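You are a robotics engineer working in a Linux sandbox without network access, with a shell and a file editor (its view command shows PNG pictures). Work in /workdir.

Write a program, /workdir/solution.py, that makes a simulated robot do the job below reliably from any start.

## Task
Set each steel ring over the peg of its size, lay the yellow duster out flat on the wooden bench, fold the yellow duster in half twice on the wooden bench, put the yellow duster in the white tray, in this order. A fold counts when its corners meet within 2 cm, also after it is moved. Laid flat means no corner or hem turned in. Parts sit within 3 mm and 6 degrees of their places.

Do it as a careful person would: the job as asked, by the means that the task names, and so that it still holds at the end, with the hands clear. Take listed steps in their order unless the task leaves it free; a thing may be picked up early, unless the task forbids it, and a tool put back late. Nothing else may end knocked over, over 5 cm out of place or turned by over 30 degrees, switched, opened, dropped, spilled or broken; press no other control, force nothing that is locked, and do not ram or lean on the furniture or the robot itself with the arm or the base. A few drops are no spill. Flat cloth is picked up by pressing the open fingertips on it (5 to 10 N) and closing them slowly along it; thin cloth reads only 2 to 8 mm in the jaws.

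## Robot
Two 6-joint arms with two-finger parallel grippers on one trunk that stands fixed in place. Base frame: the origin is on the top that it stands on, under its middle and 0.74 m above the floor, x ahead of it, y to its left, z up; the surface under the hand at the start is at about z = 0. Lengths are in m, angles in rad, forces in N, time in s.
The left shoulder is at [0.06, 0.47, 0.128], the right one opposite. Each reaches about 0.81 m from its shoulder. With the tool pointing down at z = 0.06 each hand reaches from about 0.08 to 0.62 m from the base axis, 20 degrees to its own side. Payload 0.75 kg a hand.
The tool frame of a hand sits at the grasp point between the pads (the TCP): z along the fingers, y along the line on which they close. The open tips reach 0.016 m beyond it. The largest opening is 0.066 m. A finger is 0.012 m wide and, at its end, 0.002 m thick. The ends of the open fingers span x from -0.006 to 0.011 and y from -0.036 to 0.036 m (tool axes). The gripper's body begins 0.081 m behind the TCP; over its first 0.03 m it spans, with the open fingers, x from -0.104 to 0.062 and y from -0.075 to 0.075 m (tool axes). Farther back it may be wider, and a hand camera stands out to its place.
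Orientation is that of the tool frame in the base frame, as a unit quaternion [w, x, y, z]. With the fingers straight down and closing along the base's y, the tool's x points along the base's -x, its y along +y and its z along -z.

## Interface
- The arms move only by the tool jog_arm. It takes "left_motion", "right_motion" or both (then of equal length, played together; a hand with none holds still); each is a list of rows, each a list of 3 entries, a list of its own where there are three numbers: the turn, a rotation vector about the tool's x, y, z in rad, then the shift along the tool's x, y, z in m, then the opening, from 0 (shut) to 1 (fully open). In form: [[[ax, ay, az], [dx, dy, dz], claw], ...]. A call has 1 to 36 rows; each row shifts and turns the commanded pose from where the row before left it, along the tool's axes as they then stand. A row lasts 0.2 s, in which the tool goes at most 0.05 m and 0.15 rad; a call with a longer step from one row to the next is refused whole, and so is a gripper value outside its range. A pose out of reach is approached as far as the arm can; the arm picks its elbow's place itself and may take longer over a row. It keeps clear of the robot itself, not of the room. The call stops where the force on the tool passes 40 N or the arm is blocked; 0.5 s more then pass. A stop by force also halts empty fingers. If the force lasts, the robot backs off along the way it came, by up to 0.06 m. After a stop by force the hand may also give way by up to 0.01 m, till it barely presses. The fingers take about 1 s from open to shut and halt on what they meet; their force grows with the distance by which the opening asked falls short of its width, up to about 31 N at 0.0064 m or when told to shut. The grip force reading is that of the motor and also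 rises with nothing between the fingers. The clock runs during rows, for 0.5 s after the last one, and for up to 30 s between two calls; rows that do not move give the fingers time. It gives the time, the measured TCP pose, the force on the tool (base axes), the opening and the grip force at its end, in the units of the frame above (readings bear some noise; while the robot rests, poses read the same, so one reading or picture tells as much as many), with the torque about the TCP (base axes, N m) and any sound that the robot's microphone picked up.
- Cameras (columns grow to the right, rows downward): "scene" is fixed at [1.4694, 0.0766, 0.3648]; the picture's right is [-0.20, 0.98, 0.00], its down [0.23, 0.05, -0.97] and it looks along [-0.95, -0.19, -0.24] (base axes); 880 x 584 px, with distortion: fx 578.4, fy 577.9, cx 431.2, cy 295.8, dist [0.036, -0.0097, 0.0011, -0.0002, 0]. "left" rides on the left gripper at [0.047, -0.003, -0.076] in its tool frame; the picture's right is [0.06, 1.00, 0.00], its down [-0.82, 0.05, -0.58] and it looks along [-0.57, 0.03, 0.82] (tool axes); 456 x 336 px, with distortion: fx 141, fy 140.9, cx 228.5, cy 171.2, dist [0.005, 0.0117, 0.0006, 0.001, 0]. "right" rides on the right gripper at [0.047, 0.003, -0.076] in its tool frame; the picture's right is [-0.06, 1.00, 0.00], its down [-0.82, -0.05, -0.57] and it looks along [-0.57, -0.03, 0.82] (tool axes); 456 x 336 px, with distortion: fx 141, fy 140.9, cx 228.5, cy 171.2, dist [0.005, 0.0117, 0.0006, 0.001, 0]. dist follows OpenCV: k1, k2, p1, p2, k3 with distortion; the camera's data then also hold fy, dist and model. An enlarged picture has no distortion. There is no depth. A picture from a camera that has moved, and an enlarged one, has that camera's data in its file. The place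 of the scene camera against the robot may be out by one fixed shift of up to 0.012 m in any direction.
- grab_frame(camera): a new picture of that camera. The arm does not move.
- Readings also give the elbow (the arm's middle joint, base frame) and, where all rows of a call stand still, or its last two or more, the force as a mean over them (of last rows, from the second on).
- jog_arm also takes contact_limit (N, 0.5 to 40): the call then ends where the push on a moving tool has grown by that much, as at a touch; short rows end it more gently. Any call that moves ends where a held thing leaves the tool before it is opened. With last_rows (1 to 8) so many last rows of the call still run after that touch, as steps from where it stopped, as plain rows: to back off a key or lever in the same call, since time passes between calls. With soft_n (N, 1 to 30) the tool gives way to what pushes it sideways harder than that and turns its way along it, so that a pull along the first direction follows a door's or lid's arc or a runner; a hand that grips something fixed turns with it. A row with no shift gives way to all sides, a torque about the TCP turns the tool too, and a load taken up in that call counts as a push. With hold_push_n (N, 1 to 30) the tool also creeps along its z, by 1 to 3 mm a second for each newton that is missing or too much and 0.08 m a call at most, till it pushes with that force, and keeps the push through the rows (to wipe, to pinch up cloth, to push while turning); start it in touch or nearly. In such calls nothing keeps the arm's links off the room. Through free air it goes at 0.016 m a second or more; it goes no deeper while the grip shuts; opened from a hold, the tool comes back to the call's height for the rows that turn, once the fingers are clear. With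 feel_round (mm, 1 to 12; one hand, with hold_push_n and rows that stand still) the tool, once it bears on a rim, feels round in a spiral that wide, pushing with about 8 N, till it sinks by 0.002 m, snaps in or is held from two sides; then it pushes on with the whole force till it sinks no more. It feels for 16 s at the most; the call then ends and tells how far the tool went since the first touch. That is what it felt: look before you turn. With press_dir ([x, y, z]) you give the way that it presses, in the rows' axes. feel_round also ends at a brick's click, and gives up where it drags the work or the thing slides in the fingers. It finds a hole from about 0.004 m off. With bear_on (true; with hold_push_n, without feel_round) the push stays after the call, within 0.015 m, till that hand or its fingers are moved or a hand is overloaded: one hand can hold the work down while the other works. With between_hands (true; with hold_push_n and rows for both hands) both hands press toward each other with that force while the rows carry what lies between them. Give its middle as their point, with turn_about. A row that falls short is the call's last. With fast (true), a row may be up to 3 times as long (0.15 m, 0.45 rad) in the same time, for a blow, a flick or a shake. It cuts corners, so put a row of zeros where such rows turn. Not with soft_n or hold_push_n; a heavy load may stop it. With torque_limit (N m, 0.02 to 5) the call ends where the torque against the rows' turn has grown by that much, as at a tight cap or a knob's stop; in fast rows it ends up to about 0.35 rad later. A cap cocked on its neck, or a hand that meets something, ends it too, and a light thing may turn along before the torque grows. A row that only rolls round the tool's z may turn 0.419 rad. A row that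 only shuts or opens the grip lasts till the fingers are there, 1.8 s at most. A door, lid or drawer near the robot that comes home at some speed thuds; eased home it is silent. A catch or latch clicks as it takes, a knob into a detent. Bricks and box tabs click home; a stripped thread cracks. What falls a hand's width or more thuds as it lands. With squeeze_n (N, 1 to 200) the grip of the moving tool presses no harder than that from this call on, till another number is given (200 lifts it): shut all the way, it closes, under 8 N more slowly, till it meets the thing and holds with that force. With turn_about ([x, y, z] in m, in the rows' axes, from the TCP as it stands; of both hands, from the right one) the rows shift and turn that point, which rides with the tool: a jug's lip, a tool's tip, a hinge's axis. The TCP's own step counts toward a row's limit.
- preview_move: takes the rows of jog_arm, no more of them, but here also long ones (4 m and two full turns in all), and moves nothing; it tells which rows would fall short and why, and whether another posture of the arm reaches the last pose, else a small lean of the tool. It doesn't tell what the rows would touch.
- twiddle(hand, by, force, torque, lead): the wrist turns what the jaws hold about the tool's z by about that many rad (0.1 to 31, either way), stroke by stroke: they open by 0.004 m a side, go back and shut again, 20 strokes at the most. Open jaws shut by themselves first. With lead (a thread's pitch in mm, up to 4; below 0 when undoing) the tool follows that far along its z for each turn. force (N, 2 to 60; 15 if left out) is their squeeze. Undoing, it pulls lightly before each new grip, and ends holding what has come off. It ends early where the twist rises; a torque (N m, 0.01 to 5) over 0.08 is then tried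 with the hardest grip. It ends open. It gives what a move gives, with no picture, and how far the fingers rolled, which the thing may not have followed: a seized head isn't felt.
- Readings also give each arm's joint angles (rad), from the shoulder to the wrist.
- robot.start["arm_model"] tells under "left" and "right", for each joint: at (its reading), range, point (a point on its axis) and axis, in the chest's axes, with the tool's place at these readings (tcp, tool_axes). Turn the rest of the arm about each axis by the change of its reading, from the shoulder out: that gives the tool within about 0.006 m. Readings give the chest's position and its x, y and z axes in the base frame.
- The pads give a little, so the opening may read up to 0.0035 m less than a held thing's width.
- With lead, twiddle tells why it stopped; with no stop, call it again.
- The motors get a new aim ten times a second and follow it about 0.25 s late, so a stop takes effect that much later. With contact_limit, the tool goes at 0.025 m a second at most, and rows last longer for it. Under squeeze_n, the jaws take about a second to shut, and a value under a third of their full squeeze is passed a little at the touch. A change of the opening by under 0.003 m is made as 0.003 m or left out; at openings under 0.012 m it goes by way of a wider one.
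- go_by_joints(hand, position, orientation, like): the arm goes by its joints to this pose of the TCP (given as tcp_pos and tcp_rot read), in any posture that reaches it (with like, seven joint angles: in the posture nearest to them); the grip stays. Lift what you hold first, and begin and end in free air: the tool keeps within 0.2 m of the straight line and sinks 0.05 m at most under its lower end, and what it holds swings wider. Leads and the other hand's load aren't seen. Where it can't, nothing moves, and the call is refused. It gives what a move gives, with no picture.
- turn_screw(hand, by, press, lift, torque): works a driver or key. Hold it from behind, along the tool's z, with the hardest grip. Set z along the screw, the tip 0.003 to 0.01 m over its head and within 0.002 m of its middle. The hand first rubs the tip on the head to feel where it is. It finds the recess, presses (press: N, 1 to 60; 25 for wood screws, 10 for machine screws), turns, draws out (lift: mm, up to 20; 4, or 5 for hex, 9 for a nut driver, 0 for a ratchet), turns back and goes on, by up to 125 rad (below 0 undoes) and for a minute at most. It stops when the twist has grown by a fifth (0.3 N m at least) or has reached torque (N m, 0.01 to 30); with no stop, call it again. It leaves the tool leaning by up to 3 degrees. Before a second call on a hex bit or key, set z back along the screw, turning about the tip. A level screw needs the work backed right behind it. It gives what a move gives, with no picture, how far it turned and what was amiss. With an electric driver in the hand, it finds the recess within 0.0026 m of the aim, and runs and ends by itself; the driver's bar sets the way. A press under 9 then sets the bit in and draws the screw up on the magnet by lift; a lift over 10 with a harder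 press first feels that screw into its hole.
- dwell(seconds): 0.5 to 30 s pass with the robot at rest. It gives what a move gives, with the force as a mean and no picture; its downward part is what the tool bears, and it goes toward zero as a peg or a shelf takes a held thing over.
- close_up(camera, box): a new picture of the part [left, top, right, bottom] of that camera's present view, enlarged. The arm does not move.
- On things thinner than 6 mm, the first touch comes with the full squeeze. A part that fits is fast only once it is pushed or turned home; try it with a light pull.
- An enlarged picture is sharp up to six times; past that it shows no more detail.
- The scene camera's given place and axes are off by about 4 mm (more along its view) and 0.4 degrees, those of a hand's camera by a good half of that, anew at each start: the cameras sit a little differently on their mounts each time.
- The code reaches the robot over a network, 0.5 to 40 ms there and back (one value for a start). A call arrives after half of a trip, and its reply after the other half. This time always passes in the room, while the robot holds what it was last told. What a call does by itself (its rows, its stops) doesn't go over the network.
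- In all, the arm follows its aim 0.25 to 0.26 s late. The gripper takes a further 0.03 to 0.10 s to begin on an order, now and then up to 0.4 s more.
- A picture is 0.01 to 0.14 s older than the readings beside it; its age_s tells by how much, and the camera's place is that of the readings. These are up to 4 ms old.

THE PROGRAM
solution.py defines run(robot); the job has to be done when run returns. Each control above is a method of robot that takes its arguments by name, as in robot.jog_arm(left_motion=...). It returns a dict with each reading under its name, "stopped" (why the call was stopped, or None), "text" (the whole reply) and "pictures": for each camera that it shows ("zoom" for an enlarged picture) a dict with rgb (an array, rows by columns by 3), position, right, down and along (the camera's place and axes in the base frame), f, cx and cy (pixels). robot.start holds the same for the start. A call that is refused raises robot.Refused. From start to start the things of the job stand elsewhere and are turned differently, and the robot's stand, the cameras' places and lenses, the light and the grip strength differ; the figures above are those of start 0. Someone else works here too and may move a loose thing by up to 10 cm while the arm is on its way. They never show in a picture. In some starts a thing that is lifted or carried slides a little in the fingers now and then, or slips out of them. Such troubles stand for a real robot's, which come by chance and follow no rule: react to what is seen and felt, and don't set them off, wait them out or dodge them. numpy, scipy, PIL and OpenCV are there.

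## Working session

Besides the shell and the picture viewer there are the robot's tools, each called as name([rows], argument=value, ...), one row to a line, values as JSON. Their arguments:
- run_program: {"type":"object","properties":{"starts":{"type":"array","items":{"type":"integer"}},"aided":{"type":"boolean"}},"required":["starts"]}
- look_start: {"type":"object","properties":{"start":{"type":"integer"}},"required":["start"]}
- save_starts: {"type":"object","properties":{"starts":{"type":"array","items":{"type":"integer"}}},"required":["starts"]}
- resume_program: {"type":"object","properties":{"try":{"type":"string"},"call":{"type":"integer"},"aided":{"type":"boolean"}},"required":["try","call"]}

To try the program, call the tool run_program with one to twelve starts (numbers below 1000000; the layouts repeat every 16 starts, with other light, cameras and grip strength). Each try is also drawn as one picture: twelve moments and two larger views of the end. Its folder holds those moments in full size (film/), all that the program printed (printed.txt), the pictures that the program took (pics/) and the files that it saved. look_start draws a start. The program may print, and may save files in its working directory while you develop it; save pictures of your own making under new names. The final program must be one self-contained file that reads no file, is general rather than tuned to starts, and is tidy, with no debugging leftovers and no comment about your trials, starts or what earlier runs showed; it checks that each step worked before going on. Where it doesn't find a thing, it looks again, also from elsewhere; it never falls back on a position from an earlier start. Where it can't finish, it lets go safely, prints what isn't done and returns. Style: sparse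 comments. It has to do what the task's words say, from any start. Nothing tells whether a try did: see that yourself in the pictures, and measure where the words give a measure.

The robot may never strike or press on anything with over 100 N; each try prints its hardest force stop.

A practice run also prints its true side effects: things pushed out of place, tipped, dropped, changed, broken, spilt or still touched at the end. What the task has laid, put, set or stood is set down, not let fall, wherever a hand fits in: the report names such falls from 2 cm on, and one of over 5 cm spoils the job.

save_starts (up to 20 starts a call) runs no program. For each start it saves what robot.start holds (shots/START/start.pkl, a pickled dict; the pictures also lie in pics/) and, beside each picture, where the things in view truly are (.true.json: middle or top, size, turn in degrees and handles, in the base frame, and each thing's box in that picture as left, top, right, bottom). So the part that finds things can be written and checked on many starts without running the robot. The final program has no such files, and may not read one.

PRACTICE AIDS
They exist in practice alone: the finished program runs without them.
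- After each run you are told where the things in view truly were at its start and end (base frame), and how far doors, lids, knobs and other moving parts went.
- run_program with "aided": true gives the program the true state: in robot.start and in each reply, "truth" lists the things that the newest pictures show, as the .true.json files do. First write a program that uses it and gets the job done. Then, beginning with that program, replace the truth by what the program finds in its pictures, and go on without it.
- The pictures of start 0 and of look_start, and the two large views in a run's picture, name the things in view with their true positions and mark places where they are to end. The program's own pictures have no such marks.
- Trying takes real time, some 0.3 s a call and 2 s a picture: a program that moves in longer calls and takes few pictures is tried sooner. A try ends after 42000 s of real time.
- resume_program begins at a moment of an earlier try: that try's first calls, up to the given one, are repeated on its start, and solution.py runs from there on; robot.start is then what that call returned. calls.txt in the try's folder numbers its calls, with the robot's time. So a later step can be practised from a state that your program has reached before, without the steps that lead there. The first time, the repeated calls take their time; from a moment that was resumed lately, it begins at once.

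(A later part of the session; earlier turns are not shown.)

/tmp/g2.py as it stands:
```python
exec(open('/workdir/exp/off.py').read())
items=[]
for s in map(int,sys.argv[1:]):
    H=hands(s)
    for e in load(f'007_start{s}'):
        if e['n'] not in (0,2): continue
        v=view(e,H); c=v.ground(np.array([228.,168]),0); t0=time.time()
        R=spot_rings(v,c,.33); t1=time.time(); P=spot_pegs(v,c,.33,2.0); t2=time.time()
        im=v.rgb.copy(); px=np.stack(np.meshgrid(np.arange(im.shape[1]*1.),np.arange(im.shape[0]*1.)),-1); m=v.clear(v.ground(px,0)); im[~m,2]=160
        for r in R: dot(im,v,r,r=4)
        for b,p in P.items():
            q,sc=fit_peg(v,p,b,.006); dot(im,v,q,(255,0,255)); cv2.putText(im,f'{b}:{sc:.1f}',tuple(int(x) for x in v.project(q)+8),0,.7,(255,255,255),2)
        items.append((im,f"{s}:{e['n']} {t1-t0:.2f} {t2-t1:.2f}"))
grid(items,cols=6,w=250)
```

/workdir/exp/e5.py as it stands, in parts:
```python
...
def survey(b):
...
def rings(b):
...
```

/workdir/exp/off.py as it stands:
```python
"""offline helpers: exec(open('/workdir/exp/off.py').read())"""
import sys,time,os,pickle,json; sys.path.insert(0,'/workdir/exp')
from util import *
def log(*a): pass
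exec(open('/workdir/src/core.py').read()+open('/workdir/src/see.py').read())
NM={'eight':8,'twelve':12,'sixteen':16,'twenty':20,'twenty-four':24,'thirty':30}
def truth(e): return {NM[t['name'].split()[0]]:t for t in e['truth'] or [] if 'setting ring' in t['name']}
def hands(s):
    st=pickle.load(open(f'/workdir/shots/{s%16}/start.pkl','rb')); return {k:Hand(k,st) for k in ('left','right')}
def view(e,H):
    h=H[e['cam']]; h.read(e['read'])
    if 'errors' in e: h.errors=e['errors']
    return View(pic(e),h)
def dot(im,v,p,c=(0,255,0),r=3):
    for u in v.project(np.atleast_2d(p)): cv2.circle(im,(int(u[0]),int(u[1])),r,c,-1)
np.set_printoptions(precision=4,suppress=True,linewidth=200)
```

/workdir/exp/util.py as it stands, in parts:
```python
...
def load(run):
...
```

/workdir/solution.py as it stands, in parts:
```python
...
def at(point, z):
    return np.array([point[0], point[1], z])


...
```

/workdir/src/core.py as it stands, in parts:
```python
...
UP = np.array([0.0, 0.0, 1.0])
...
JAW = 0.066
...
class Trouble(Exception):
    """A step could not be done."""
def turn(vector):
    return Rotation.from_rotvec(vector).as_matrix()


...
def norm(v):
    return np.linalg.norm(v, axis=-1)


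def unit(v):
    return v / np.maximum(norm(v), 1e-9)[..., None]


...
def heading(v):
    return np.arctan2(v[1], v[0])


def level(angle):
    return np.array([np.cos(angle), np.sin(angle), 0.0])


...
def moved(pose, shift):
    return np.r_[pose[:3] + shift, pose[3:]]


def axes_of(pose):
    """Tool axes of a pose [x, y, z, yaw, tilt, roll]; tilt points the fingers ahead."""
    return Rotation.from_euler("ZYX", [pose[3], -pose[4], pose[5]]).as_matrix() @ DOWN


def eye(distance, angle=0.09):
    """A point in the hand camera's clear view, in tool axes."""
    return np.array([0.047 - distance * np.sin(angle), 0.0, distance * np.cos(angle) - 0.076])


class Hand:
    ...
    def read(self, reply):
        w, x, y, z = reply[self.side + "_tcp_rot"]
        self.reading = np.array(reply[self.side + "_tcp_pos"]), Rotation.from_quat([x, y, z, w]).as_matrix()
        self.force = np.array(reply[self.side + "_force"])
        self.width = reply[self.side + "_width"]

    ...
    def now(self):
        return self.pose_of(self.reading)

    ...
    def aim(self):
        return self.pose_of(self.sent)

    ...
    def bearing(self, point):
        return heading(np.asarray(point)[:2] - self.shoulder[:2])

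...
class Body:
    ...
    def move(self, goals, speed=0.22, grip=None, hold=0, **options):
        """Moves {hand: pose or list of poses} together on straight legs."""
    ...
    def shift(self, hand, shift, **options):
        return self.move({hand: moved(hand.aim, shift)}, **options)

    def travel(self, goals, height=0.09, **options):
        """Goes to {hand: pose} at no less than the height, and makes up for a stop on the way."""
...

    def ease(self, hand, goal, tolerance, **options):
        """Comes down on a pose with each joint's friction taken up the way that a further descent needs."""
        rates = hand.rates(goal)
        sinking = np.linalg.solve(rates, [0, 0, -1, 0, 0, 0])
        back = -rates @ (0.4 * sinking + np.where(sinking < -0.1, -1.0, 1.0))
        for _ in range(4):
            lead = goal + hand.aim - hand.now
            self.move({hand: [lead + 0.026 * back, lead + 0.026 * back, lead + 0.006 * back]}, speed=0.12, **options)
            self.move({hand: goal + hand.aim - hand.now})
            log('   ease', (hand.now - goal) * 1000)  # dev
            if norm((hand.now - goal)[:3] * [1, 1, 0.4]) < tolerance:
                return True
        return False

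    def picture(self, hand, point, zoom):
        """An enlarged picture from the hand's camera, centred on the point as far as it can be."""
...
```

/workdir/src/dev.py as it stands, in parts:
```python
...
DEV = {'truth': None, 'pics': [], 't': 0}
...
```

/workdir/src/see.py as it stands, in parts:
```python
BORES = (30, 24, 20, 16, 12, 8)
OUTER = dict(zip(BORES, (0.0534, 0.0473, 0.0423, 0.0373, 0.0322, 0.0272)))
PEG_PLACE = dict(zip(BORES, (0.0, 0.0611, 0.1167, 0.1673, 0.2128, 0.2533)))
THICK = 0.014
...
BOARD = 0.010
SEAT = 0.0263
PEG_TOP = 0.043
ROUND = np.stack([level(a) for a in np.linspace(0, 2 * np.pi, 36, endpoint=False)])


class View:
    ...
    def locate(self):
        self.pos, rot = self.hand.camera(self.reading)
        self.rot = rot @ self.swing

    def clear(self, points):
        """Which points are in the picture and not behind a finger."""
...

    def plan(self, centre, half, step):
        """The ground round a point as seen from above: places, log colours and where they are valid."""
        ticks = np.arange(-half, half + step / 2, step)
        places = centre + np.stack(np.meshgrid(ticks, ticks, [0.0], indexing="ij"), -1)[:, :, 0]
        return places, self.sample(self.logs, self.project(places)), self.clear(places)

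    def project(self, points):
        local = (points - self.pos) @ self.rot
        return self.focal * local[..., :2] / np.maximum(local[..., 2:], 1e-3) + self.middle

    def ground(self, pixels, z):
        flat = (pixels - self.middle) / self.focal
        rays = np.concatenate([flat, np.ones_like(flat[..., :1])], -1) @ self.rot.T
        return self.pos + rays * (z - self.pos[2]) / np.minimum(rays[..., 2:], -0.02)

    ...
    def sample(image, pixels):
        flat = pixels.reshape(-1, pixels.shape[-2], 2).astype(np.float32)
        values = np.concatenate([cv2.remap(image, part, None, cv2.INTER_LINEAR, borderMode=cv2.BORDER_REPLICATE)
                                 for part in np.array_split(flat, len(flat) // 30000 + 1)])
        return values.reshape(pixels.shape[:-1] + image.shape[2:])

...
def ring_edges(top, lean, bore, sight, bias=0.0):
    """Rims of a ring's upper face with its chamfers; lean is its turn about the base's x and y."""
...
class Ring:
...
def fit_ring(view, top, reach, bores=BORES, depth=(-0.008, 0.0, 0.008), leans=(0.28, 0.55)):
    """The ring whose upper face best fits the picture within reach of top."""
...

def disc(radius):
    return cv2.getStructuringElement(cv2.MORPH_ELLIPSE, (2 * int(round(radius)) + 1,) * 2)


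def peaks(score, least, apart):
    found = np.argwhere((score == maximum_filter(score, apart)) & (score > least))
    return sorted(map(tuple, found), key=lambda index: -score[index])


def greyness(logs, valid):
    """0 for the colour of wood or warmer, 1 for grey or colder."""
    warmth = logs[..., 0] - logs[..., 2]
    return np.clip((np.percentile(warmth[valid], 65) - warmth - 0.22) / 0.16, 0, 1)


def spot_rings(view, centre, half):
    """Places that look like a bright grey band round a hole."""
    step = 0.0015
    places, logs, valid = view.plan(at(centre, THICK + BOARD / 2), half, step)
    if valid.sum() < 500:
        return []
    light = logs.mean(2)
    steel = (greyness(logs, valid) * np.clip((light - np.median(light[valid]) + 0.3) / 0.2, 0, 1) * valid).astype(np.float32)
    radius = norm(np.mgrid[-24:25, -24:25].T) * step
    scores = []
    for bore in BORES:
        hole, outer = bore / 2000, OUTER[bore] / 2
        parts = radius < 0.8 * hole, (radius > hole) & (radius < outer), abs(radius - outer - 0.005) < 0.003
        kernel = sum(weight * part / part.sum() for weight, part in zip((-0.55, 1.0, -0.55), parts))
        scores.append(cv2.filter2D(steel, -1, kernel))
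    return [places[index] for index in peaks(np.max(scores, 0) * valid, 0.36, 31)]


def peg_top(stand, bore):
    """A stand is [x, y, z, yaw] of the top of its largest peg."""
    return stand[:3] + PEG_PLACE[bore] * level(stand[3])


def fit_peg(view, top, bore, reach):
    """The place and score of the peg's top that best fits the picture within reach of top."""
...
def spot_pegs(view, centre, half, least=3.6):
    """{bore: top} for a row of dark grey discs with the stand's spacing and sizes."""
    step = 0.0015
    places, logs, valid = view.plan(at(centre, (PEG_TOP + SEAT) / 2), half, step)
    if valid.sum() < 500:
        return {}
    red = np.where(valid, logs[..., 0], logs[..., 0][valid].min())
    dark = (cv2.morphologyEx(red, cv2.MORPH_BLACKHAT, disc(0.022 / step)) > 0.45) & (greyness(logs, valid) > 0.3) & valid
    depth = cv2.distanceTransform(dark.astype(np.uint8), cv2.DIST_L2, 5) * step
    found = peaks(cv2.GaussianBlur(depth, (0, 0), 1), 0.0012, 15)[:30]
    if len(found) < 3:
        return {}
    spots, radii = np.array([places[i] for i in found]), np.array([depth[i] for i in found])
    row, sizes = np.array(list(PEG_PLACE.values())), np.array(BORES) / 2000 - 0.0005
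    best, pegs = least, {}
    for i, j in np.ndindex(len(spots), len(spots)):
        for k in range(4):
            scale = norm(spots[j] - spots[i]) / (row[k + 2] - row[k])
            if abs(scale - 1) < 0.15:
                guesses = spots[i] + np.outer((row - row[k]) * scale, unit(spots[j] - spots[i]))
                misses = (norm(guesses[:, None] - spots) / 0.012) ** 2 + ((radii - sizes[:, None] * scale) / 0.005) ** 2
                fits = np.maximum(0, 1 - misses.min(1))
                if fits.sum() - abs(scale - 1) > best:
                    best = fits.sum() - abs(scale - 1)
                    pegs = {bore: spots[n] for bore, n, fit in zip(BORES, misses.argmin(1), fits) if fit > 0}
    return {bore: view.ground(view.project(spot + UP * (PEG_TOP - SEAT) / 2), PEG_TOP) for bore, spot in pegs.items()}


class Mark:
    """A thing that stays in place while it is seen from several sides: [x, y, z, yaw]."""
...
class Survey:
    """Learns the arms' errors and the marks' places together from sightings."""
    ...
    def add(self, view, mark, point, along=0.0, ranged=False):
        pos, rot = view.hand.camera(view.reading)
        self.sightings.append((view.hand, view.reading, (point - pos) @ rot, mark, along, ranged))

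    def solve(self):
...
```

View /tmp/a.png

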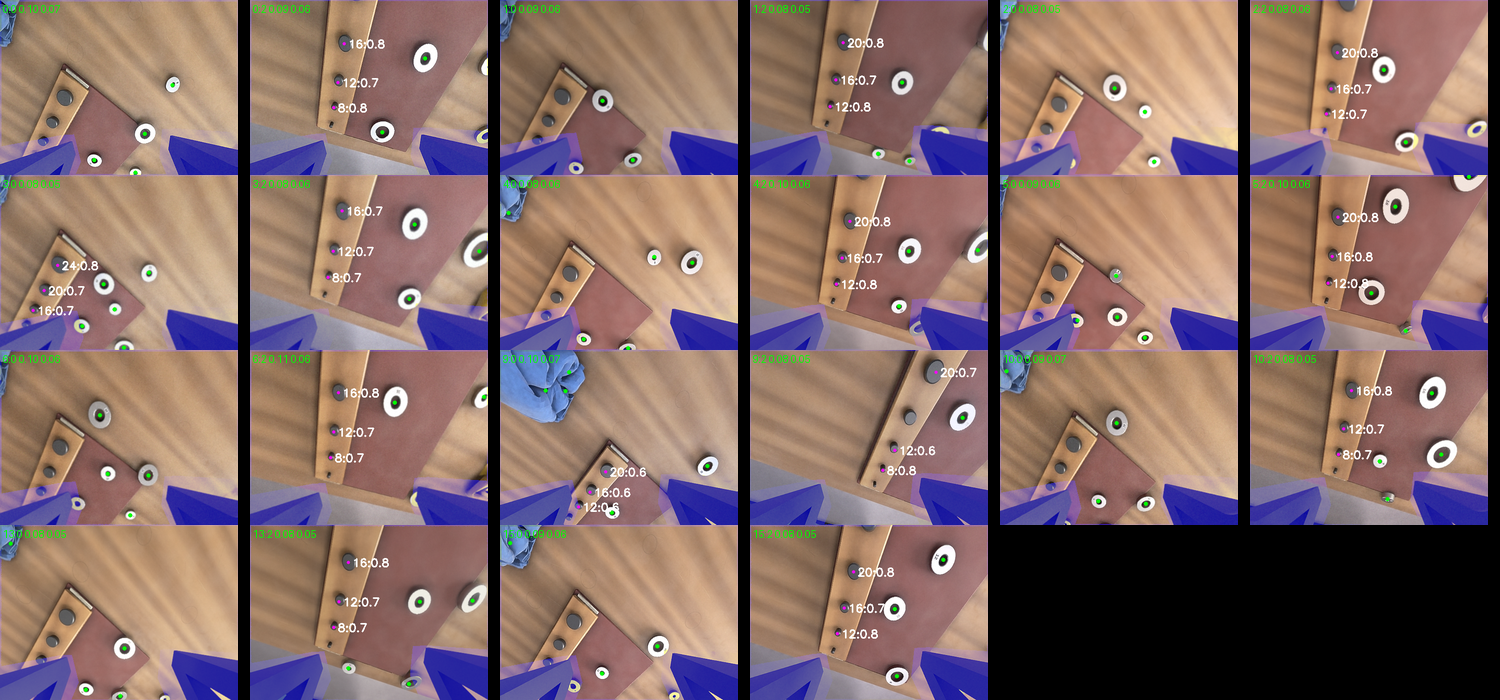

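```bash
cd /workdir; python3 - <<'E'
s=open('src/see.py').read()
a=s.index('def greyness('); b=s.index('def peg_top(')
s=s[:a]+'''def band(image, inner, outer):
    """Mean of a plan image over a circular band round each place."""
    count = int(outer / GRID) + 1
    radius = norm(np.mgrid[-count:count + 1, -count:count + 1].T) * GRID
    kernel = np.clip((outer - radius) / GRID + 0.5, 0, 1) * (radius >= inner)
    return cv2.filter2D(image.astype(np.float32), -1, kernel / kernel.sum())


def spot_rings(view, centre, half):
    """Places that look like a bright grey band round a hole."""
    places, logs, valid = view.plan(at(centre, THICK + BOARD / 2), half)
    light, warmth = logs.mean(2), logs[..., 0] - logs[..., 2]
    cold = np.percentile(warmth[valid], 65) - warmth
    steel = np.clip((cold - 0.22) / 0.16, 0, 1) * np.clip((light - np.median(light[valid]) + 0.3) / 0.2, 0, 1)
    steel *= valid & (cold < 0.95)
    scores = [band(steel, bore / 2000, outer / 2) - 0.55 * band(steel, 0, bore / 2500)
              - 0.55 * band(steel, outer / 2 + 0.002, outer / 2 + 0.008) for bore, outer in OUTER.items()]
    return [places[index] for index in peaks(np.max(scores, 0) * valid, 0.36, 31)]


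'''+s[b:]
a=s.index('    step = 0.0015\n    places, logs, valid = view.plan(at(centre, (PEG'); b=s.index('    best, pegs = least')
s=s[:a]+'''    places, logs, valid = view.plan(at(centre, (PEG_TOP + SEAT) / 2), half)
    row, sizes = np.array(list(PEG_PLACE.values())), np.array(BORES) / 2000 - 0.0005
    red = 2 * logs[..., 0] - logs[..., 2]
    scores = np.array([band(red, size + 0.002, size + 0.006) - band(red, 0.4 * size, size + 0.0005) for size in sizes])
    rough = np.array([abs(band(red, 0.4 * size, size) - band(red, 0, 0.5 * size)) for size in sizes])
    scores = (scores - rough) * (band(valid, 0, 0.006) > 0.9)
    found = peaks(scores.max(0), 0.35, 17)[:30]
    spots, radii = np.array([places[i] for i in found]), np.array([sizes[scores[:, i, j].argmax()] for i, j in found])
'''+s[b:]
a=s.index('def disc('); b=s.index('def peaks(')
s=s[:a]+s[b:]
s=s.replace("def plan(self, centre, half, step):","def plan(self, centre, half):").replace("ticks = np.arange(-half, half + step / 2, step)","ticks = np.arange(-half, half + GRID / 2, GRID)")
s=s.replace("        return places, self.sample(self.logs, self.project(places)), self.clear(places)","""        valid = self.clear(places)
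        if valid.sum() < 100:
            raise Trouble("the camera does not show the place")
        return places, self.sample(self.logs, self.project(places)), valid""")
s=s.replace("PEG_TOP = 0.043\n","PEG_TOP = 0.043\nGRID = 0.0015\n")
open('src/see.py','w').write(s)
E
rm /tmp/a.png; python3 /tmp/g2.py 0 1 2 3 4 5 6 9 10 13 15
```

```text
(no output)
```

View /tmp/a.png

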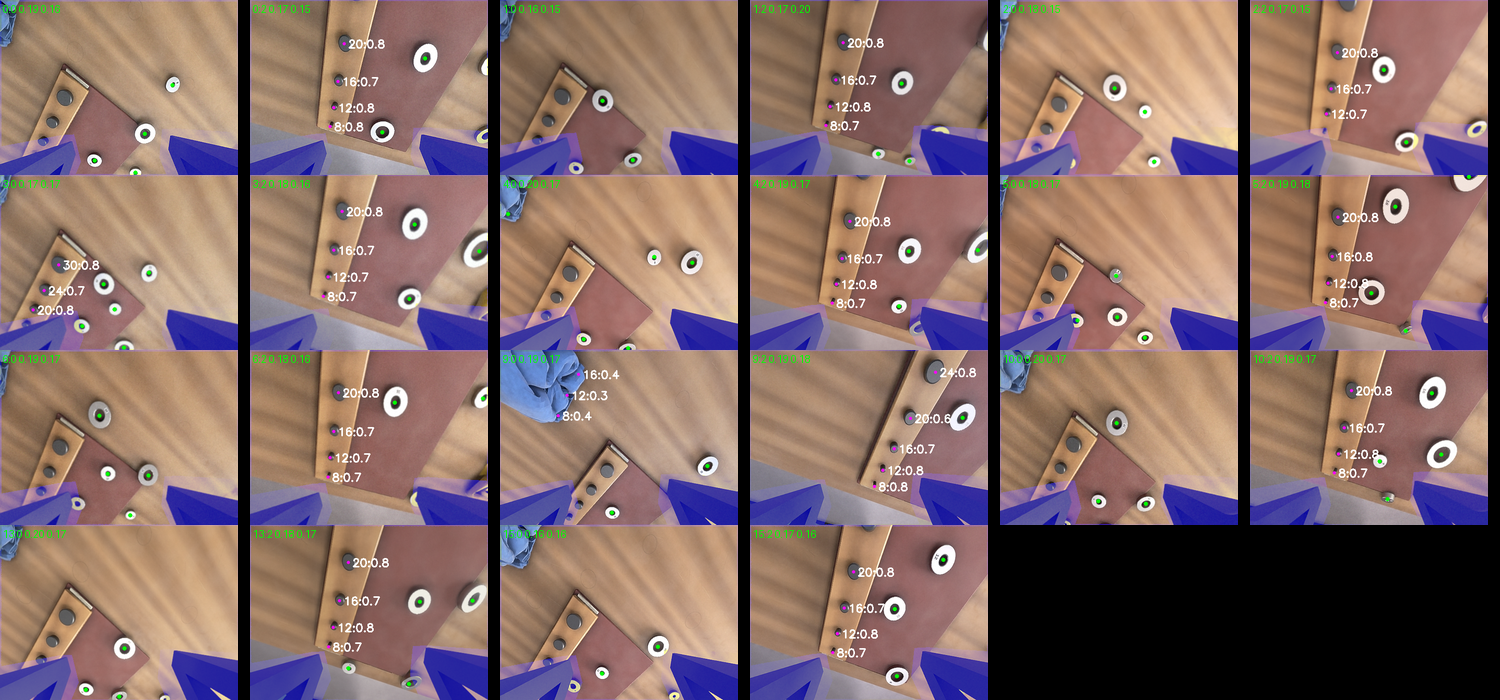

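```bash
cd /workdir; cat > src/rings.py <<'E'


GRASP = np.array([0.0, 0.0, 0.010])
SEARCH = (("right", (0.53, -0.26), 1.3), ("right", (0.3, -0.16), None), ("right", (0.57, -0.17), None),
          ("right", (0.45, 0.0), None), ("left", (0.52, -0.1), -1.4), ("left", (0.62, 0.04), None),
          ("left", (0.32, 0.1), None), ("right", (0.55, -0.42), -0.9), ("left", (0.45, 0.27), None))


class Held:
    """A ring in the jaws: its middle in tool axes, and the tool's tilt that makes it level."""

    def __init__(self, hand, ring):
        pose = hand.now
        rot = axes_of(pose)
        axis = ring.axis @ rot
        self.bore = ring.bore
        self.middle = (ring.middle - pose[:3]) @ rot
        self.tilt = np.arctan2(-axis[0], -axis[2])


class Rings:
    """Finds the rings and sets each over its peg."""

    def __init__(self, body):
        self.body = body
        self.survey = Survey(body.hands)
        self.stand = None
        self.loose = {}
        self.seated = set()

    def missing(self):
        return [bore for bore in BORES if bore not in self.seated]

    def run(self):
        self.search(6, 0.05)
        for _ in range(20):
            if not self.missing():
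                return
            try:
                if self.stand is None or not self.loose:
                    self.search(1, 0.012)
                shoulder = self.body.right.shoulder
                self.fetch(min(self.loose, key=lambda bore: norm(self.loose[bore].place[:3] - shoulder)))
            except Trouble as trouble:
                print("Trying again:", trouble)
                log('TROUBLE', trouble)  # dev

    def search(self, least, slack):
        """Looks over the bench until the stand and the rings that are left are known."""
        for count, (side, place, yaw) in enumerate(SEARCH):
            if count >= least and self.stand and set(self.missing()) <= set(self.loose):
                return
            hand, centre = getattr(self.body, side), at(place, 0.0)
            self.body.alone(hand, hand.pose(centre, yaw, spot=eye(0.35, 0.15)), 0.23, grip=JAW, hold=1)
            DEV['tag'] = 'survey'  # dev
            view = self.body.picture(hand, centre, 1.4)
            self.see_stand(view, centre, slack)
            for top in spot_rings(view, centre, 0.3)[:8]:
                if not any(norm((top - peg_top(self.stand.place, bore))[:2]) < 0.012 for bore in self.seated if self.stand):
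                    DEV['tag'] = 'spot'  # dev
                    close = self.body.picture(hand, top, min(6.0, 24 * norm(top - view.pos)))
                    self.note(close, fit_ring(close, top, 0.005), slack)
            self.survey.solve()
            dev_marks(self)  # dev
        if self.stand is None or not self.loose:
            raise Trouble("the stand or the rings are not to be seen")

    def see_stand(self, view, centre, slack):
        fits = {bore: fit_peg(view, top, bore, 0.004) for bore, top in spot_pegs(view, centre, 0.3).items()}
        tops = {bore: top for bore, (top, score) in fits.items() if score > 0.5}
        log('   pegs', {b: round(float(s), 2) for b, (t, s) in fits.items()})  # dev
        if len(tops) < 4:
            return
        first, last = max(tops), min(tops)
        yaw = heading(tops[last] - tops[first])
        place = np.r_[tops[first] - PEG_PLACE[first] * level(yaw), yaw]
        if self.stand is None or norm((place - self.stand.place)[:2]) > 1.5 * slack:
            self.stand = Mark(place, PEG_TOP, 0.0003)
        for bore, top in tops.items():
            self.survey.add(view, self.stand, top, PEG_PLACE[bore])

    def note(self, view, ring, slack):
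        """Keeps a sighting of a ring; False if it is a poor one or the ring is on its peg."""
        log('   ring', ring.bore, ring.top, round(np.degrees(ring.tilt)), round(ring.score, 2))  # dev
        if ring.score < 0.45 or not view.clear(ring.top):
            return False
        if self.stand and self.sits(view, ring):
            self.seated.add(ring.bore)
            self.loose.pop(ring.bore, None)
            return False
        mark = self.loose.get(ring.bore)
        if mark is None or norm(mark.place[:3] - ring.top) > slack:
            mark = self.loose[ring.bore] = Mark(np.r_[ring.top, 0.0], THICK + BOARD / 2, 0.006)
        self.seated.discard(ring.bore)
        self.survey.add(view, mark, ring.top, ranged=True)
        return True

    def sits(self, view, ring, peg=None, leeway=0.004):
        peg = peg_top(self.stand.place, ring.bore) if peg is None else peg
        off = norm((view.ground(view.project(ring.top), SEAT + THICK) - peg)[:2])
        return off < leeway and ring.tilt < 0.15 and ring.top[2] < SEAT + THICK + 0.008

    def fetch(self, bore):
        body, top = self.body, self.loose[bore].place[:3]

        def lean(hand):
            try:
                return hand.pose(top, spot=GRASP, spare=0.003)[4]
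            except Trouble:
                return np.pi

        hand = body.right if lean(body.right) <= max(0.7, lean(body.left)) else body.left
        view, ring = self.inspect(hand, bore)
        held = self.grasp(hand, view, ring)
        try:
            if hand is body.right and self.seat(hand, held):
                return
        except Trouble:
            self.stage(hand, held)
            raise
        self.stage(hand, held)

    def inspect(self, hand, bore):
        """A last close look at a ring, which follows it if it has been moved."""
        mark = self.loose.pop(bore)
        top = mark.place[:3]
        for _ in range(3):
            self.body.alone(hand, hand.pose(top, spot=eye(0.17, 0.2)), 0.085, grip=JAW, hold=1)
            DEV['tag'] = f'ring{bore}'  # dev
            view = self.body.picture(hand, top, 3.0)
            ring = fit_ring(view, top, 0.009)
            if ring.score > 0.45 and abs(ring.top[2] - top[2]) < 0.012:
                if ring.bore == bore:
                    self.loose[bore] = mark
                if not self.note(view, ring, 0.007):
                    raise Trouble("that ring needs no moving")
                mark = self.loose.pop(ring.bore)
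                self.survey.solve()
                rests = [z for z in (THICK, THICK + BOARD) if abs(mark.place[2] - z) < 0.005 and ring.tilt < 0.1]
                if rests:
                    mark.height, mark.leeway = rests[0], 0.0005
                    self.survey.solve()
                view.locate()
                return view, Ring(mark.place[:3], ring.lean * (not rests), ring.bore, ring.score)
            wide = self.body.picture(hand, top, 1.2)
            others = [other.place[:3] for other in self.loose.values()] + [peg_top(self.stand.place, b) for b in self.seated]
            spots = [spot for spot in spot_rings(wide, top, 0.15) if all(norm((spot - other)[:2]) > 0.02 for other in others)]
            if not spots:
                break
            top = min(spots, key=lambda spot: norm(spot - top))
        raise Trouble(f"the {bore} mm ring is not where it was")

    def clutter(self, view, centre, half, boards):
        """Places round a point, and which of them something stands on."""
        places, logs, valid = view.plan(centre, half)
        hue = yellowness(logs)
        taken = valid & ((hue > 0.35) | (boards & (hue < -0.38)))
        for bore, mark in self.loose.items():
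            taken |= norm((places - mark.place[:3])[..., :2]) < OUTER[bore] / 2 + 0.003
        along = (places - self.stand.place[:3]) @ turn(self.stand.place[3] * UP)
        if centre[2] < SEAT:
            taken |= (abs(along[..., 0] - 0.12) < 0.162) & (abs(along[..., 1]) < 0.035 - 0.05 * along[..., 0])
        return places, taken

    def grasp(self, hand, view, ring):
        body = self.body
        radius = OUTER[ring.bore] / 2
        opening = min(JAW, 2 * radius + 0.02)
        places, taken = self.clutter(view, at(ring.middle, max(0.0, ring.middle[2] - THICK / 2)), 0.06, ring.middle[2] < 0.013)
        wanted = body.right.pose(peg_top(self.stand.place, ring.bore) + 0.03 * UP, spot=GRASP)[4]
        choices = []
        for swing in np.radians(np.arange(-90, 91, 10)):
            yaw = hand.bearing(ring.middle) + swing
            ahead, aside = ring.axis @ level(yaw), ring.axis @ level(yaw + np.pi / 2)
            tilt = np.clip(wanted - np.arcsin(ahead), -0.45, 0.6)
            try:
                pose = hand.pose(ring.middle + (0.002 + 0.003 * ring.tilt) * UP, yaw, tilt, GRASP, 0.003)
            except Trouble:
                continue
            local = abs((places - ring.middle) @ turn(yaw * UP))
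            fingers = (local[..., 0] < 0.011) & (local[..., 1] > radius) & (local[..., 1] < opening / 2 + 0.007)
            cost = 6 * taken[fingers].mean() + 0.25 * swing ** 2 + 3 * abs(aside) + 3 * abs(pose[4] - tilt)
            choices.append((cost + 20 * max(0.0, abs(pose[4]) - 0.85), pose))
        if not choices:
            raise Trouble(f"the {ring.bore} mm ring is out of reach")
        pose = min(choices, key=lambda choice: choice[0])[1]
        dev_grasp(hand, ring, pose)  # dev
        rise = 0.016 + radius * np.sin(ring.tilt) / 2
        body.move({hand: moved(pose, (rise + 0.025) * UP)}, grip=opening)
        body.ease(hand, moved(pose, rise * UP), 0.0025)
        body.shift(hand, (pose[2] - hand.now[2]) * UP, speed=0.06)
        if hand.now[2] > pose[2] + 0.006:
            body.shift(hand, 0.04 * UP)
            self.loose[ring.bore] = Mark(np.r_[ring.top, 0.0], ring.top[2], 0.006)
            raise Trouble("a finger came down on something")
        body.move({hand: hand.aim}, grip=0.0)
        held = Held(hand, ring)
        if not -0.004 < hand.width - 2 * radius < 0.002:
            body.move({hand: hand.aim}, grip=opening)
            body.shift(hand, 0.05 * UP)
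            self.loose[ring.bore] = Mark(np.r_[ring.top, 0.0], ring.top[2], 0.006)
            raise Trouble(f"the {ring.bore} mm ring was not gripped well")
        return held

    @staticmethod
    def check_grip(hand, held):
        if hand.width < OUTER[held.bore] - 0.008:
            raise Trouble(f"the {held.bore} mm ring slipped out")

    def stage(self, hand, held):
        """Sets a held ring down on free bench, where the right hand can take it squarely."""
        body, centre = self.body, np.array([0.26, -0.04, 0.0])
        if hand.width < 0.015:
            return
        tilt = np.clip(held.tilt, -0.4, 0.85)
        body.alone(hand, hand.pose(at(centre, 0.05), tilt=tilt, spot=held.middle), 0.06)
        self.check_grip(hand, held)
        DEV['tag'] = 'stage'  # dev
        places, taken = self.clutter(body.picture(hand, centre, 1.0), centre, 0.12, True)
        room = np.minimum(cv2.distanceTransform((~taken).astype(np.uint8), cv2.DIST_L2, 5) * GRID, 0.06)
        spot = places[np.unravel_index((room - 0.3 * norm(places - centre)).argmax(), room.shape)]
        lowest = THICK / 2 + OUTER[held.bore] / 2 * abs(np.sin(tilt - held.tilt))
        pose = hand.pose(at(spot, lowest + 0.008), tilt=tilt, spot=held.middle, spare=0.003)
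        body.move({hand: moved(pose, 0.035 * UP)})
        body.ease(hand, pose, 0.006)
        body.shift(hand, -0.007 * UP)
        body.move({hand: hand.aim}, grip=OUTER[held.bore] + 0.016)
        body.shift(hand, 0.05 * UP)
        self.loose[held.bore] = Mark(np.r_[at(spot, THICK), 0.0], THICK, 0.006)

    def sight(self, hand, held):
        """Measures the peg and the held ring in one picture."""
        top = peg_top(self.stand.place, held.bore)
        self.body.travel({hand: hand.pose(top, tilt=held.tilt, spot=eye(0.14))}, 0.075, hold=1)
        self.check_grip(hand, held)
        rot = axes_of(hand.now)
        guess = hand.now[:3] + rot @ held.middle + THICK / 2 * UP
        DEV['tag'] = f'peg{held.bore}'  # dev
        view = self.body.picture(hand, 0.35 * top + 0.65 * guess, 2.2)
        peg, score = fit_peg(view, top, held.bore, 0.008)
        log('   peg', (peg - top) * 1000, round(score, 2))  # dev
        if score < 0.45:
            self.stand, stand = None, self.stand
            self.see_stand(self.body.picture(hand, top, 1.0), top, 0.0)
            raise Trouble(f"the {held.bore} mm peg is not where it was")
        if norm(peg - top) > 0.004:
            self.stand = Mark(self.stand.place + np.r_[peg - top, 0.0], PEG_TOP, 0.0003)
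        self.survey.add(view, self.stand, peg, PEG_PLACE[held.bore])
        self.survey.solve()
        pixel = view.project(peg)
        view.locate()
        ring = fit_ring(view, guess, 0.009, (held.bore,), (-0.004, 0.0, 0.004))
        peg = view.ground(pixel, PEG_TOP)
        dev_held(hand, held, ring, peg)  # dev
        if ring.score < 0.3:
            raise Trouble(f"the {held.bore} mm ring is not to be seen in the jaws")
        return peg, Held(hand, ring)

    def seat(self, hand, held):
        """Brings a held ring down over its peg. False if it has to be gripped anew."""
        body = self.body
        for _ in range(3):
            top = peg_top(self.stand.place, held.bore)
            if not -0.3 < held.tilt < 0.6 or hand.pose(top + 0.025 * UP, None, held.tilt, held.middle, 0.003)[4] > held.tilt + 0.05:
                return False
            peg, seen = self.sight(hand, held)
            held.middle, held.tilt = seen.middle, seen.tilt
            goal = hand.pose(peg + (THICK / 2 + 0.004) * UP, None, held.tilt, held.middle, 0.003)
            if goal[4] > held.tilt + 0.05 or held.tilt > 0.7:
                return False
            body.move({hand: moved(goal, 0.025 * UP)})
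            body.ease(hand, goal, 0.0009)
            self.check_grip(hand, held)
            dev_over(self, hand, held, peg)  # dev
            for step in range(1, 4):
                body.shift(hand, -0.006 * UP)
                sunk = goal[2] - hand.now[2]
                log('   sunk', (hand.now - goal) * 1000)  # dev
                if sunk < 0.006 * step - 0.0035:
                    break
            if sunk > 0.0105:
                body.move({hand: hand.aim}, grip=OUTER[held.bore] + 0.012)
                self.confirm(hand, held.bore, peg)
                return True
            body.shift(hand, 0.025 * UP, speed=0.08)
        return False

    def confirm(self, hand, bore, peg):
        top = at(peg, SEAT + THICK)
        self.body.move({hand: [moved(hand.aim, 0.03 * UP), hand.pose(top, spot=eye(0.15, 0.25))]}, hold=1)
        DEV['tag'] = f'placed{bore}'  # dev
        view = self.body.picture(hand, top, 3.0)
        ring = fit_ring(view, top, 0.012, (bore,))
        dev_placed(view, ring, peg)  # dev
        if ring.score > 0.35 and self.sits(view, ring, peg):
            self.seated.add(bore)
        else:
            self.loose[bore] = Mark(np.r_[ring.top, 0.0], ring.top[2], 0.006)
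E
python3 - <<'E'
s=open('/workdir/src/core.py').read()
s=s.replace('''    def ease(self''','''    def alone(self, hand, goal, height, **options):
        """Travels with one hand while the other gets out of the way."""
        other = self.other(hand)
        rest = other.pose(np.array([0.27, 0.3 * other.sign, 0.22]))
        if other.sign * other.aim[1] > 0.22:
            self.travel({hand: goal}, height, **options)
        elif hand.width < hand.grip * JAW + 0.005:
            self.travel({other: rest, hand: goal}, height, **options)
        else:
            self.travel({other: rest})
            self.travel({hand: goal}, height, **options)

    def ease(self''')
open('/workdir/src/core.py','w').write(s)
s=open('/workdir/src/see.py').read()
s=s.replace('''def band(image''','''def yellowness(logs):
    """About 0 for wood and greys, above for yellow, below for red."""
    return 2.25 * logs[..., 1] - 1.25 * logs[..., 0] - logs[..., 2]


def band(image''')
open('/workdir/src/see.py','w').write(s)
E
cat > /tmp/g3.py <<'E'
exec(open('/workdir/exp/off.py').read())
PX=lambda sy,b: np.array([0.41+PEG_PLACE[b],sy,.043])
class B: pass
exec(open('/workdir/src/rings.py').read())
allr=[]
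for s in map(int,sys.argv[1:]):
    H=hands(s); b=B(); b.hands=(H['left'],H['right']); R=Rings(b); L=load(f'007_start{s}')
    st=[t for e in L[:6] for t in e['truth'] if 'ring stand' in t['name']][0]
    for e in L:
        if e['cam']=='scene': continue
        v=view(e,H); h=v.hand
        if e['tag']=='survey':
            c=v.ground(np.array([228.,168]),0)
            P=spot_pegs(v,c,.3,2.6); f={k:fit_peg(v,p,k,.004) for k,p in P.items()}; tops={k:t for k,(t,sc) in f.items() if sc>.5}
            if len(tops)>=3:
                a,z=max(tops),min(tops); yaw=heading(tops[z]-tops[a])
                if R.stand is None: R.stand=Mark(np.r_[tops[a]-PEG_PLACE[a]*level(yaw),yaw],PEG_TOP,.0003)
                for k,t in tops.items(): R.survey.add(v,R.stand,t,PEG_PLACE[k])
            for top in spot_rings(v,c,.3): 
                r=fit_ring(v,top,.005)
                if r.score>.55: R.note(v,r,.05)
            R.survey.solve()
        elif e['tag'].startswith('peg') and R.stand:
            n=int(e['tag'][3:]); T=truth(e).get(n); S=[t for t in e['truth'] if 'ring stand' in t['name']]
            if not T or not S or norm(np.array(S[0]['centre'])-st['centre'])>.0015: continue
            top=peg_top(R.stand.place,n); peg,sc=fit_peg(v,top,n,.008); px=v.project(peg)
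            R.survey.add(v,R.stand,peg,PEG_PLACE[n]); R.survey.solve(); v.locate(); peg=v.ground(px,PEG_TOP)
            t0=time.time(); g=h.now[:3]+axes_of(h.now)@GRASP+.005*UP; r=fit_ring(v,g,.009,(n,),(-.004,0,.004)); hd=Held(h,r)
            d=(r.middle-peg)-(np.array(T['centre'])-PX(st['centre'][1],n))
            print(s,n,'peg%.2f'%sc,((peg-top)*1000).round(1)[:2],'ring%.2f'%r.score,'err',(d*1000).round(1),'tilt %.1f/%s'%(np.degrees(r.tilt),T['tilt']),(hd.middle*1000).round(1),'%.1fs'%(time.time()-t0)); allr.append(d)
print(np.median(allr,0)*1000,np.std(allr,0)*1000)
E
python3 /tmp/g3.py 0 1 3 4 6 10 13
```

```text
0 8 peg0.84 [-0.5  1. ] ring0.91 err [-3.4 -0.1  1.9] tilt 1.0/1 [ 1.1  1.  10.4] 0.2s
0 24 peg0.22 [1.9 0.6] ring0.90 err [-4.1 -1.4 -2.3] tilt 2.1/0 [-0.2  1.6 12.7] 0.2s
0 16 peg0.67 [-3.  -0.7] ring0.84 err [ 0.4  0.4 -2.7] tilt 3.0/1 [-1.6  1.5 13.1] 0.2s
0 12 peg0.77 [-0.7 -0.2] ring0.89 err [ 0.   0.4 -2.7] tilt 3.7/1 [-5.1  1.5 14.3] 0.2s
0 30 peg0.49 [-0.3 -0.2] ring0.89 err [-0.1  0.8 -1.7] tilt 2.3/1 [ 0.6  0.8 17.7] 0.2s
0 20 peg0.51 [ 2.5 -0.3] ring0.80 err [-3.7 -0.1 -1.7] tilt 4.4/1 [-3.1  0.4 14.6] 0.2s
1 20 peg0.22 [ 0.6 -0. ] ring0.88 err [-4.7 -1.6 -1.2] tilt 3.2/1 [0.1 0.3 9. ] 0.2s
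1 24 peg0.29 [-0.3  1. ] ring0.87 err [-4.5 -2.   0.8] tilt 2.9/0 [-3.7  0.5  6.8] 0.2s
1 16 peg0.44 [-0.8 -1.2] ring0.87 err [-2.9 -1.  -0.6] tilt 2.8/1 [-3.3  0.4 11.3] 0.2s
1 30 peg0.57 [0.1 0.4] ring0.85 err [-1.9 -1.4  1.8] tilt 1.9/0 [ 2.1  0.3 14.4] 0.2s
1 12 peg0.73 [-1.6 -0.9] ring0.88 err [-1.6 -0.9  1.5] tilt 3.7/2 [-2.5  0.3 12.3] 0.2s
1 8 peg0.76 [-0.2  0. ] ring0.84 err [-5.  -1.8  4.8] tilt 2.5/2 [ 0.5  0.4 10. ] 0.2s
3 12 peg0.67 [-0.9 -1.2] ring0.89 err [ 0.4  0.4 -0.2] tilt 4.0/2 [ 1.  -0.7  7.8] 0.2s
3 20 peg0.23 [-0.4 -0.6] ring0.81 err [-0.5  0.  -0.2] tilt 2.2/1 [ 5.6 -0.8 13.2] 0.2s
3 8 peg0.73 [-0.3 -0.5] ring0.88 err [-2.2 -0.6  3.6] tilt 1.8/2 [10.9 -0.7  6.6] 0.2s
3 16 peg0.19 [ 8.9 -3.6] ring0.86 err [-8.6  3.8  0.6] tilt 3.7/0 [ 4.6 -0.8 11.9] 0.2s
3 30 peg0.22 [-0.4  0.7] ring0.89 err [ 0.3 -0.2  0.1] tilt 3.2/0 [ 2.8 -0.7 11.1] 0.2s
3 24 peg0.36 [-0.2  0.1] ring0.87 err [-0.4 -0.4  1.2] tilt 1.4/0 [ 2.4 -0.8  9.7] 0.2s
4 8 peg0.02 [ 5.1 -4.1] ring0.86 err [ 2.1  5.8 20.3] tilt 1.5/4 [-0.1  2.3  6.7] 0.2s
4 20 peg0.56 [-3.6 -0.5] ring0.87 err [-1.1  0.9 -3.7] tilt 2.3/1 [-4.3  0.7  7.6] 0.2s
4 16 peg0.47 [-0.1  1.7] ring0.85 err [-2.1 -0.5 -3.6] tilt 2.6/1 [-2.2  1.5 11.1] 0.2s
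6 20 peg0.18 [-3.7 -0. ] ring0.88 err [ 2.8  1.3 -1. ] tilt 2.4/1 [-2.5 -1.7 12.4] 0.2s
6 12 peg0.68 [-9.7 -4.5] ring0.88 err [  5.6   2.1 -12.4] tilt 1.5/2 [-1.1 -1.3 14.1] 0.2s
6 24 peg0.24 [ 7.3 -2.1] ring0.84 err [-4.1  2.5 -0.8] tilt 2.4/0 [-0.6 -0.8 13.1] 0.2s
6 16 peg0.38 [6.6 1.9] ring0.85 err [-3.2  0.  -2.4] tilt 2.2/1 [ 2.4  0.2 10.7] 0.2s
6 8 peg0.34 [ 0.2 -0.7] ring0.50 err [14.8  1.  12.4] tilt 26.2/2 [-8.2 -2.7 12.5] 0.2s
6 30 peg0.38 [-1.8  0.9] ring0.81 err [-0.2  1.4 -1.1] tilt 1.5/2 [ 8.4  0.1 12.1] 0.2s
10 20 peg0.43 [ 3.3 -0.5] ring0.89 err [-0.3 -0.5 -2.1] tilt 3.4/3 [-3.7 -1.1 15. ] 0.2s
10 16 peg0.48 [ 3.4 -0.3] ring0.89 err [-1.8 -1.7 -2.9] tilt 3.0/2 [-0.7 -0.2 15.8] 0.2s
10 24 peg0.23 [2.7 0.6] ring0.89 err [-3.6 -0.9 -1.9] tilt 2.1/1 [ 0.1  0.3 15.3] 0.2s
10 8 peg0.78 [ 0.1 -1.2] ring0.82 err [-2.6 -0.3  2.3] tilt 4.3/1 [ 5.5  1.7 21.8] 0.2s
10 30 peg0.00 [27.6 30.7] ring0.15 err [-24.9 -36.7   5.8] tilt 11.1/2 [ 2.7 -3.2 15.8] 0.2s
10 12 peg0.00 [15.4 15.8] ring0.25 err [16.2 -3.3  9.3] tilt 1.9/14 [-28.7   0.1  34.4] 0.2s
13 24 peg0.19 [4.  6.9] ring0.90 err [-4.5 -6.3 -4.4] tilt 3.2/1 [-0.9  1.6  8.1] 0.2s
13 16 peg0.61 [-7.5 -4.8] ring0.88 err [ 1.2  0.2 -3.5] tilt 2.9/2 [-1.8  1.6  8.4] 0.2s
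13 20 peg0.20 [ 0.3 -2.9] ring0.82 err [-1.9  0.  -3.5] tilt 3.0/1 [-1.3  1.8 10.2] 0.2s
[-1.8533 -0.1446 -0.8651] [6.1523 6.3152 5.3021]
```

```bash
cd /workdir; python3 - <<'E'
s=open('/tmp/g3.py').read()
s=s.replace("allr=[]","allr=[]; items=[]").replace("            print(s,n,","""            im=v.rgb.copy(); far=ROUND@unit(at(peg-v.pos,0))>0
            dot(im,v,peg+ROUND*(n/2000-.0005)-np.outer(np.where(far,.0015,PEG_TOP-SEAT),UP),r=1); dot(im,v,ring_edges(r.top,r.lean,n,unit(r.top-v.pos))[0],(255,0,0),1); items.append((im,f'{s}:{n} {sc:.2f}'))
            if 0: print(s,n,""")+"\ngrid(items,cols=4,w=456,aspect=.73)"
open('/tmp/g4.py','w').write(s)
E
rm /tmp/a.png; python3 /tmp/g4.py 1 3
```

```text
nan nan
numpy/_core/fromnumeric.py:3860: RuntimeWarning: Mean of empty slice.
  return _methods._mean(a, axis=axis, dtype=dtype,
numpy/_core/_methods.py:144: RuntimeWarning: invalid value encountered in scalar divide
  ret = ret.dtype.type(ret / rcount)
numpy/_core/_methods.py:222: RuntimeWarning: Degrees of freedom <= 0 for slice
  ret = _var(a, axis=axis, dtype=dtype, out=out, ddof=ddof,
numpy/_core/_methods.py:180: RuntimeWarning: invalid value encountered in divide
  arrmean = um.true_divide(arrmean, div, out=arrmean,
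numpy/_core/_methods.py:214: RuntimeWarning: invalid value encountered in scalar divide
  ret = ret.dtype.type(ret / rcount)
```

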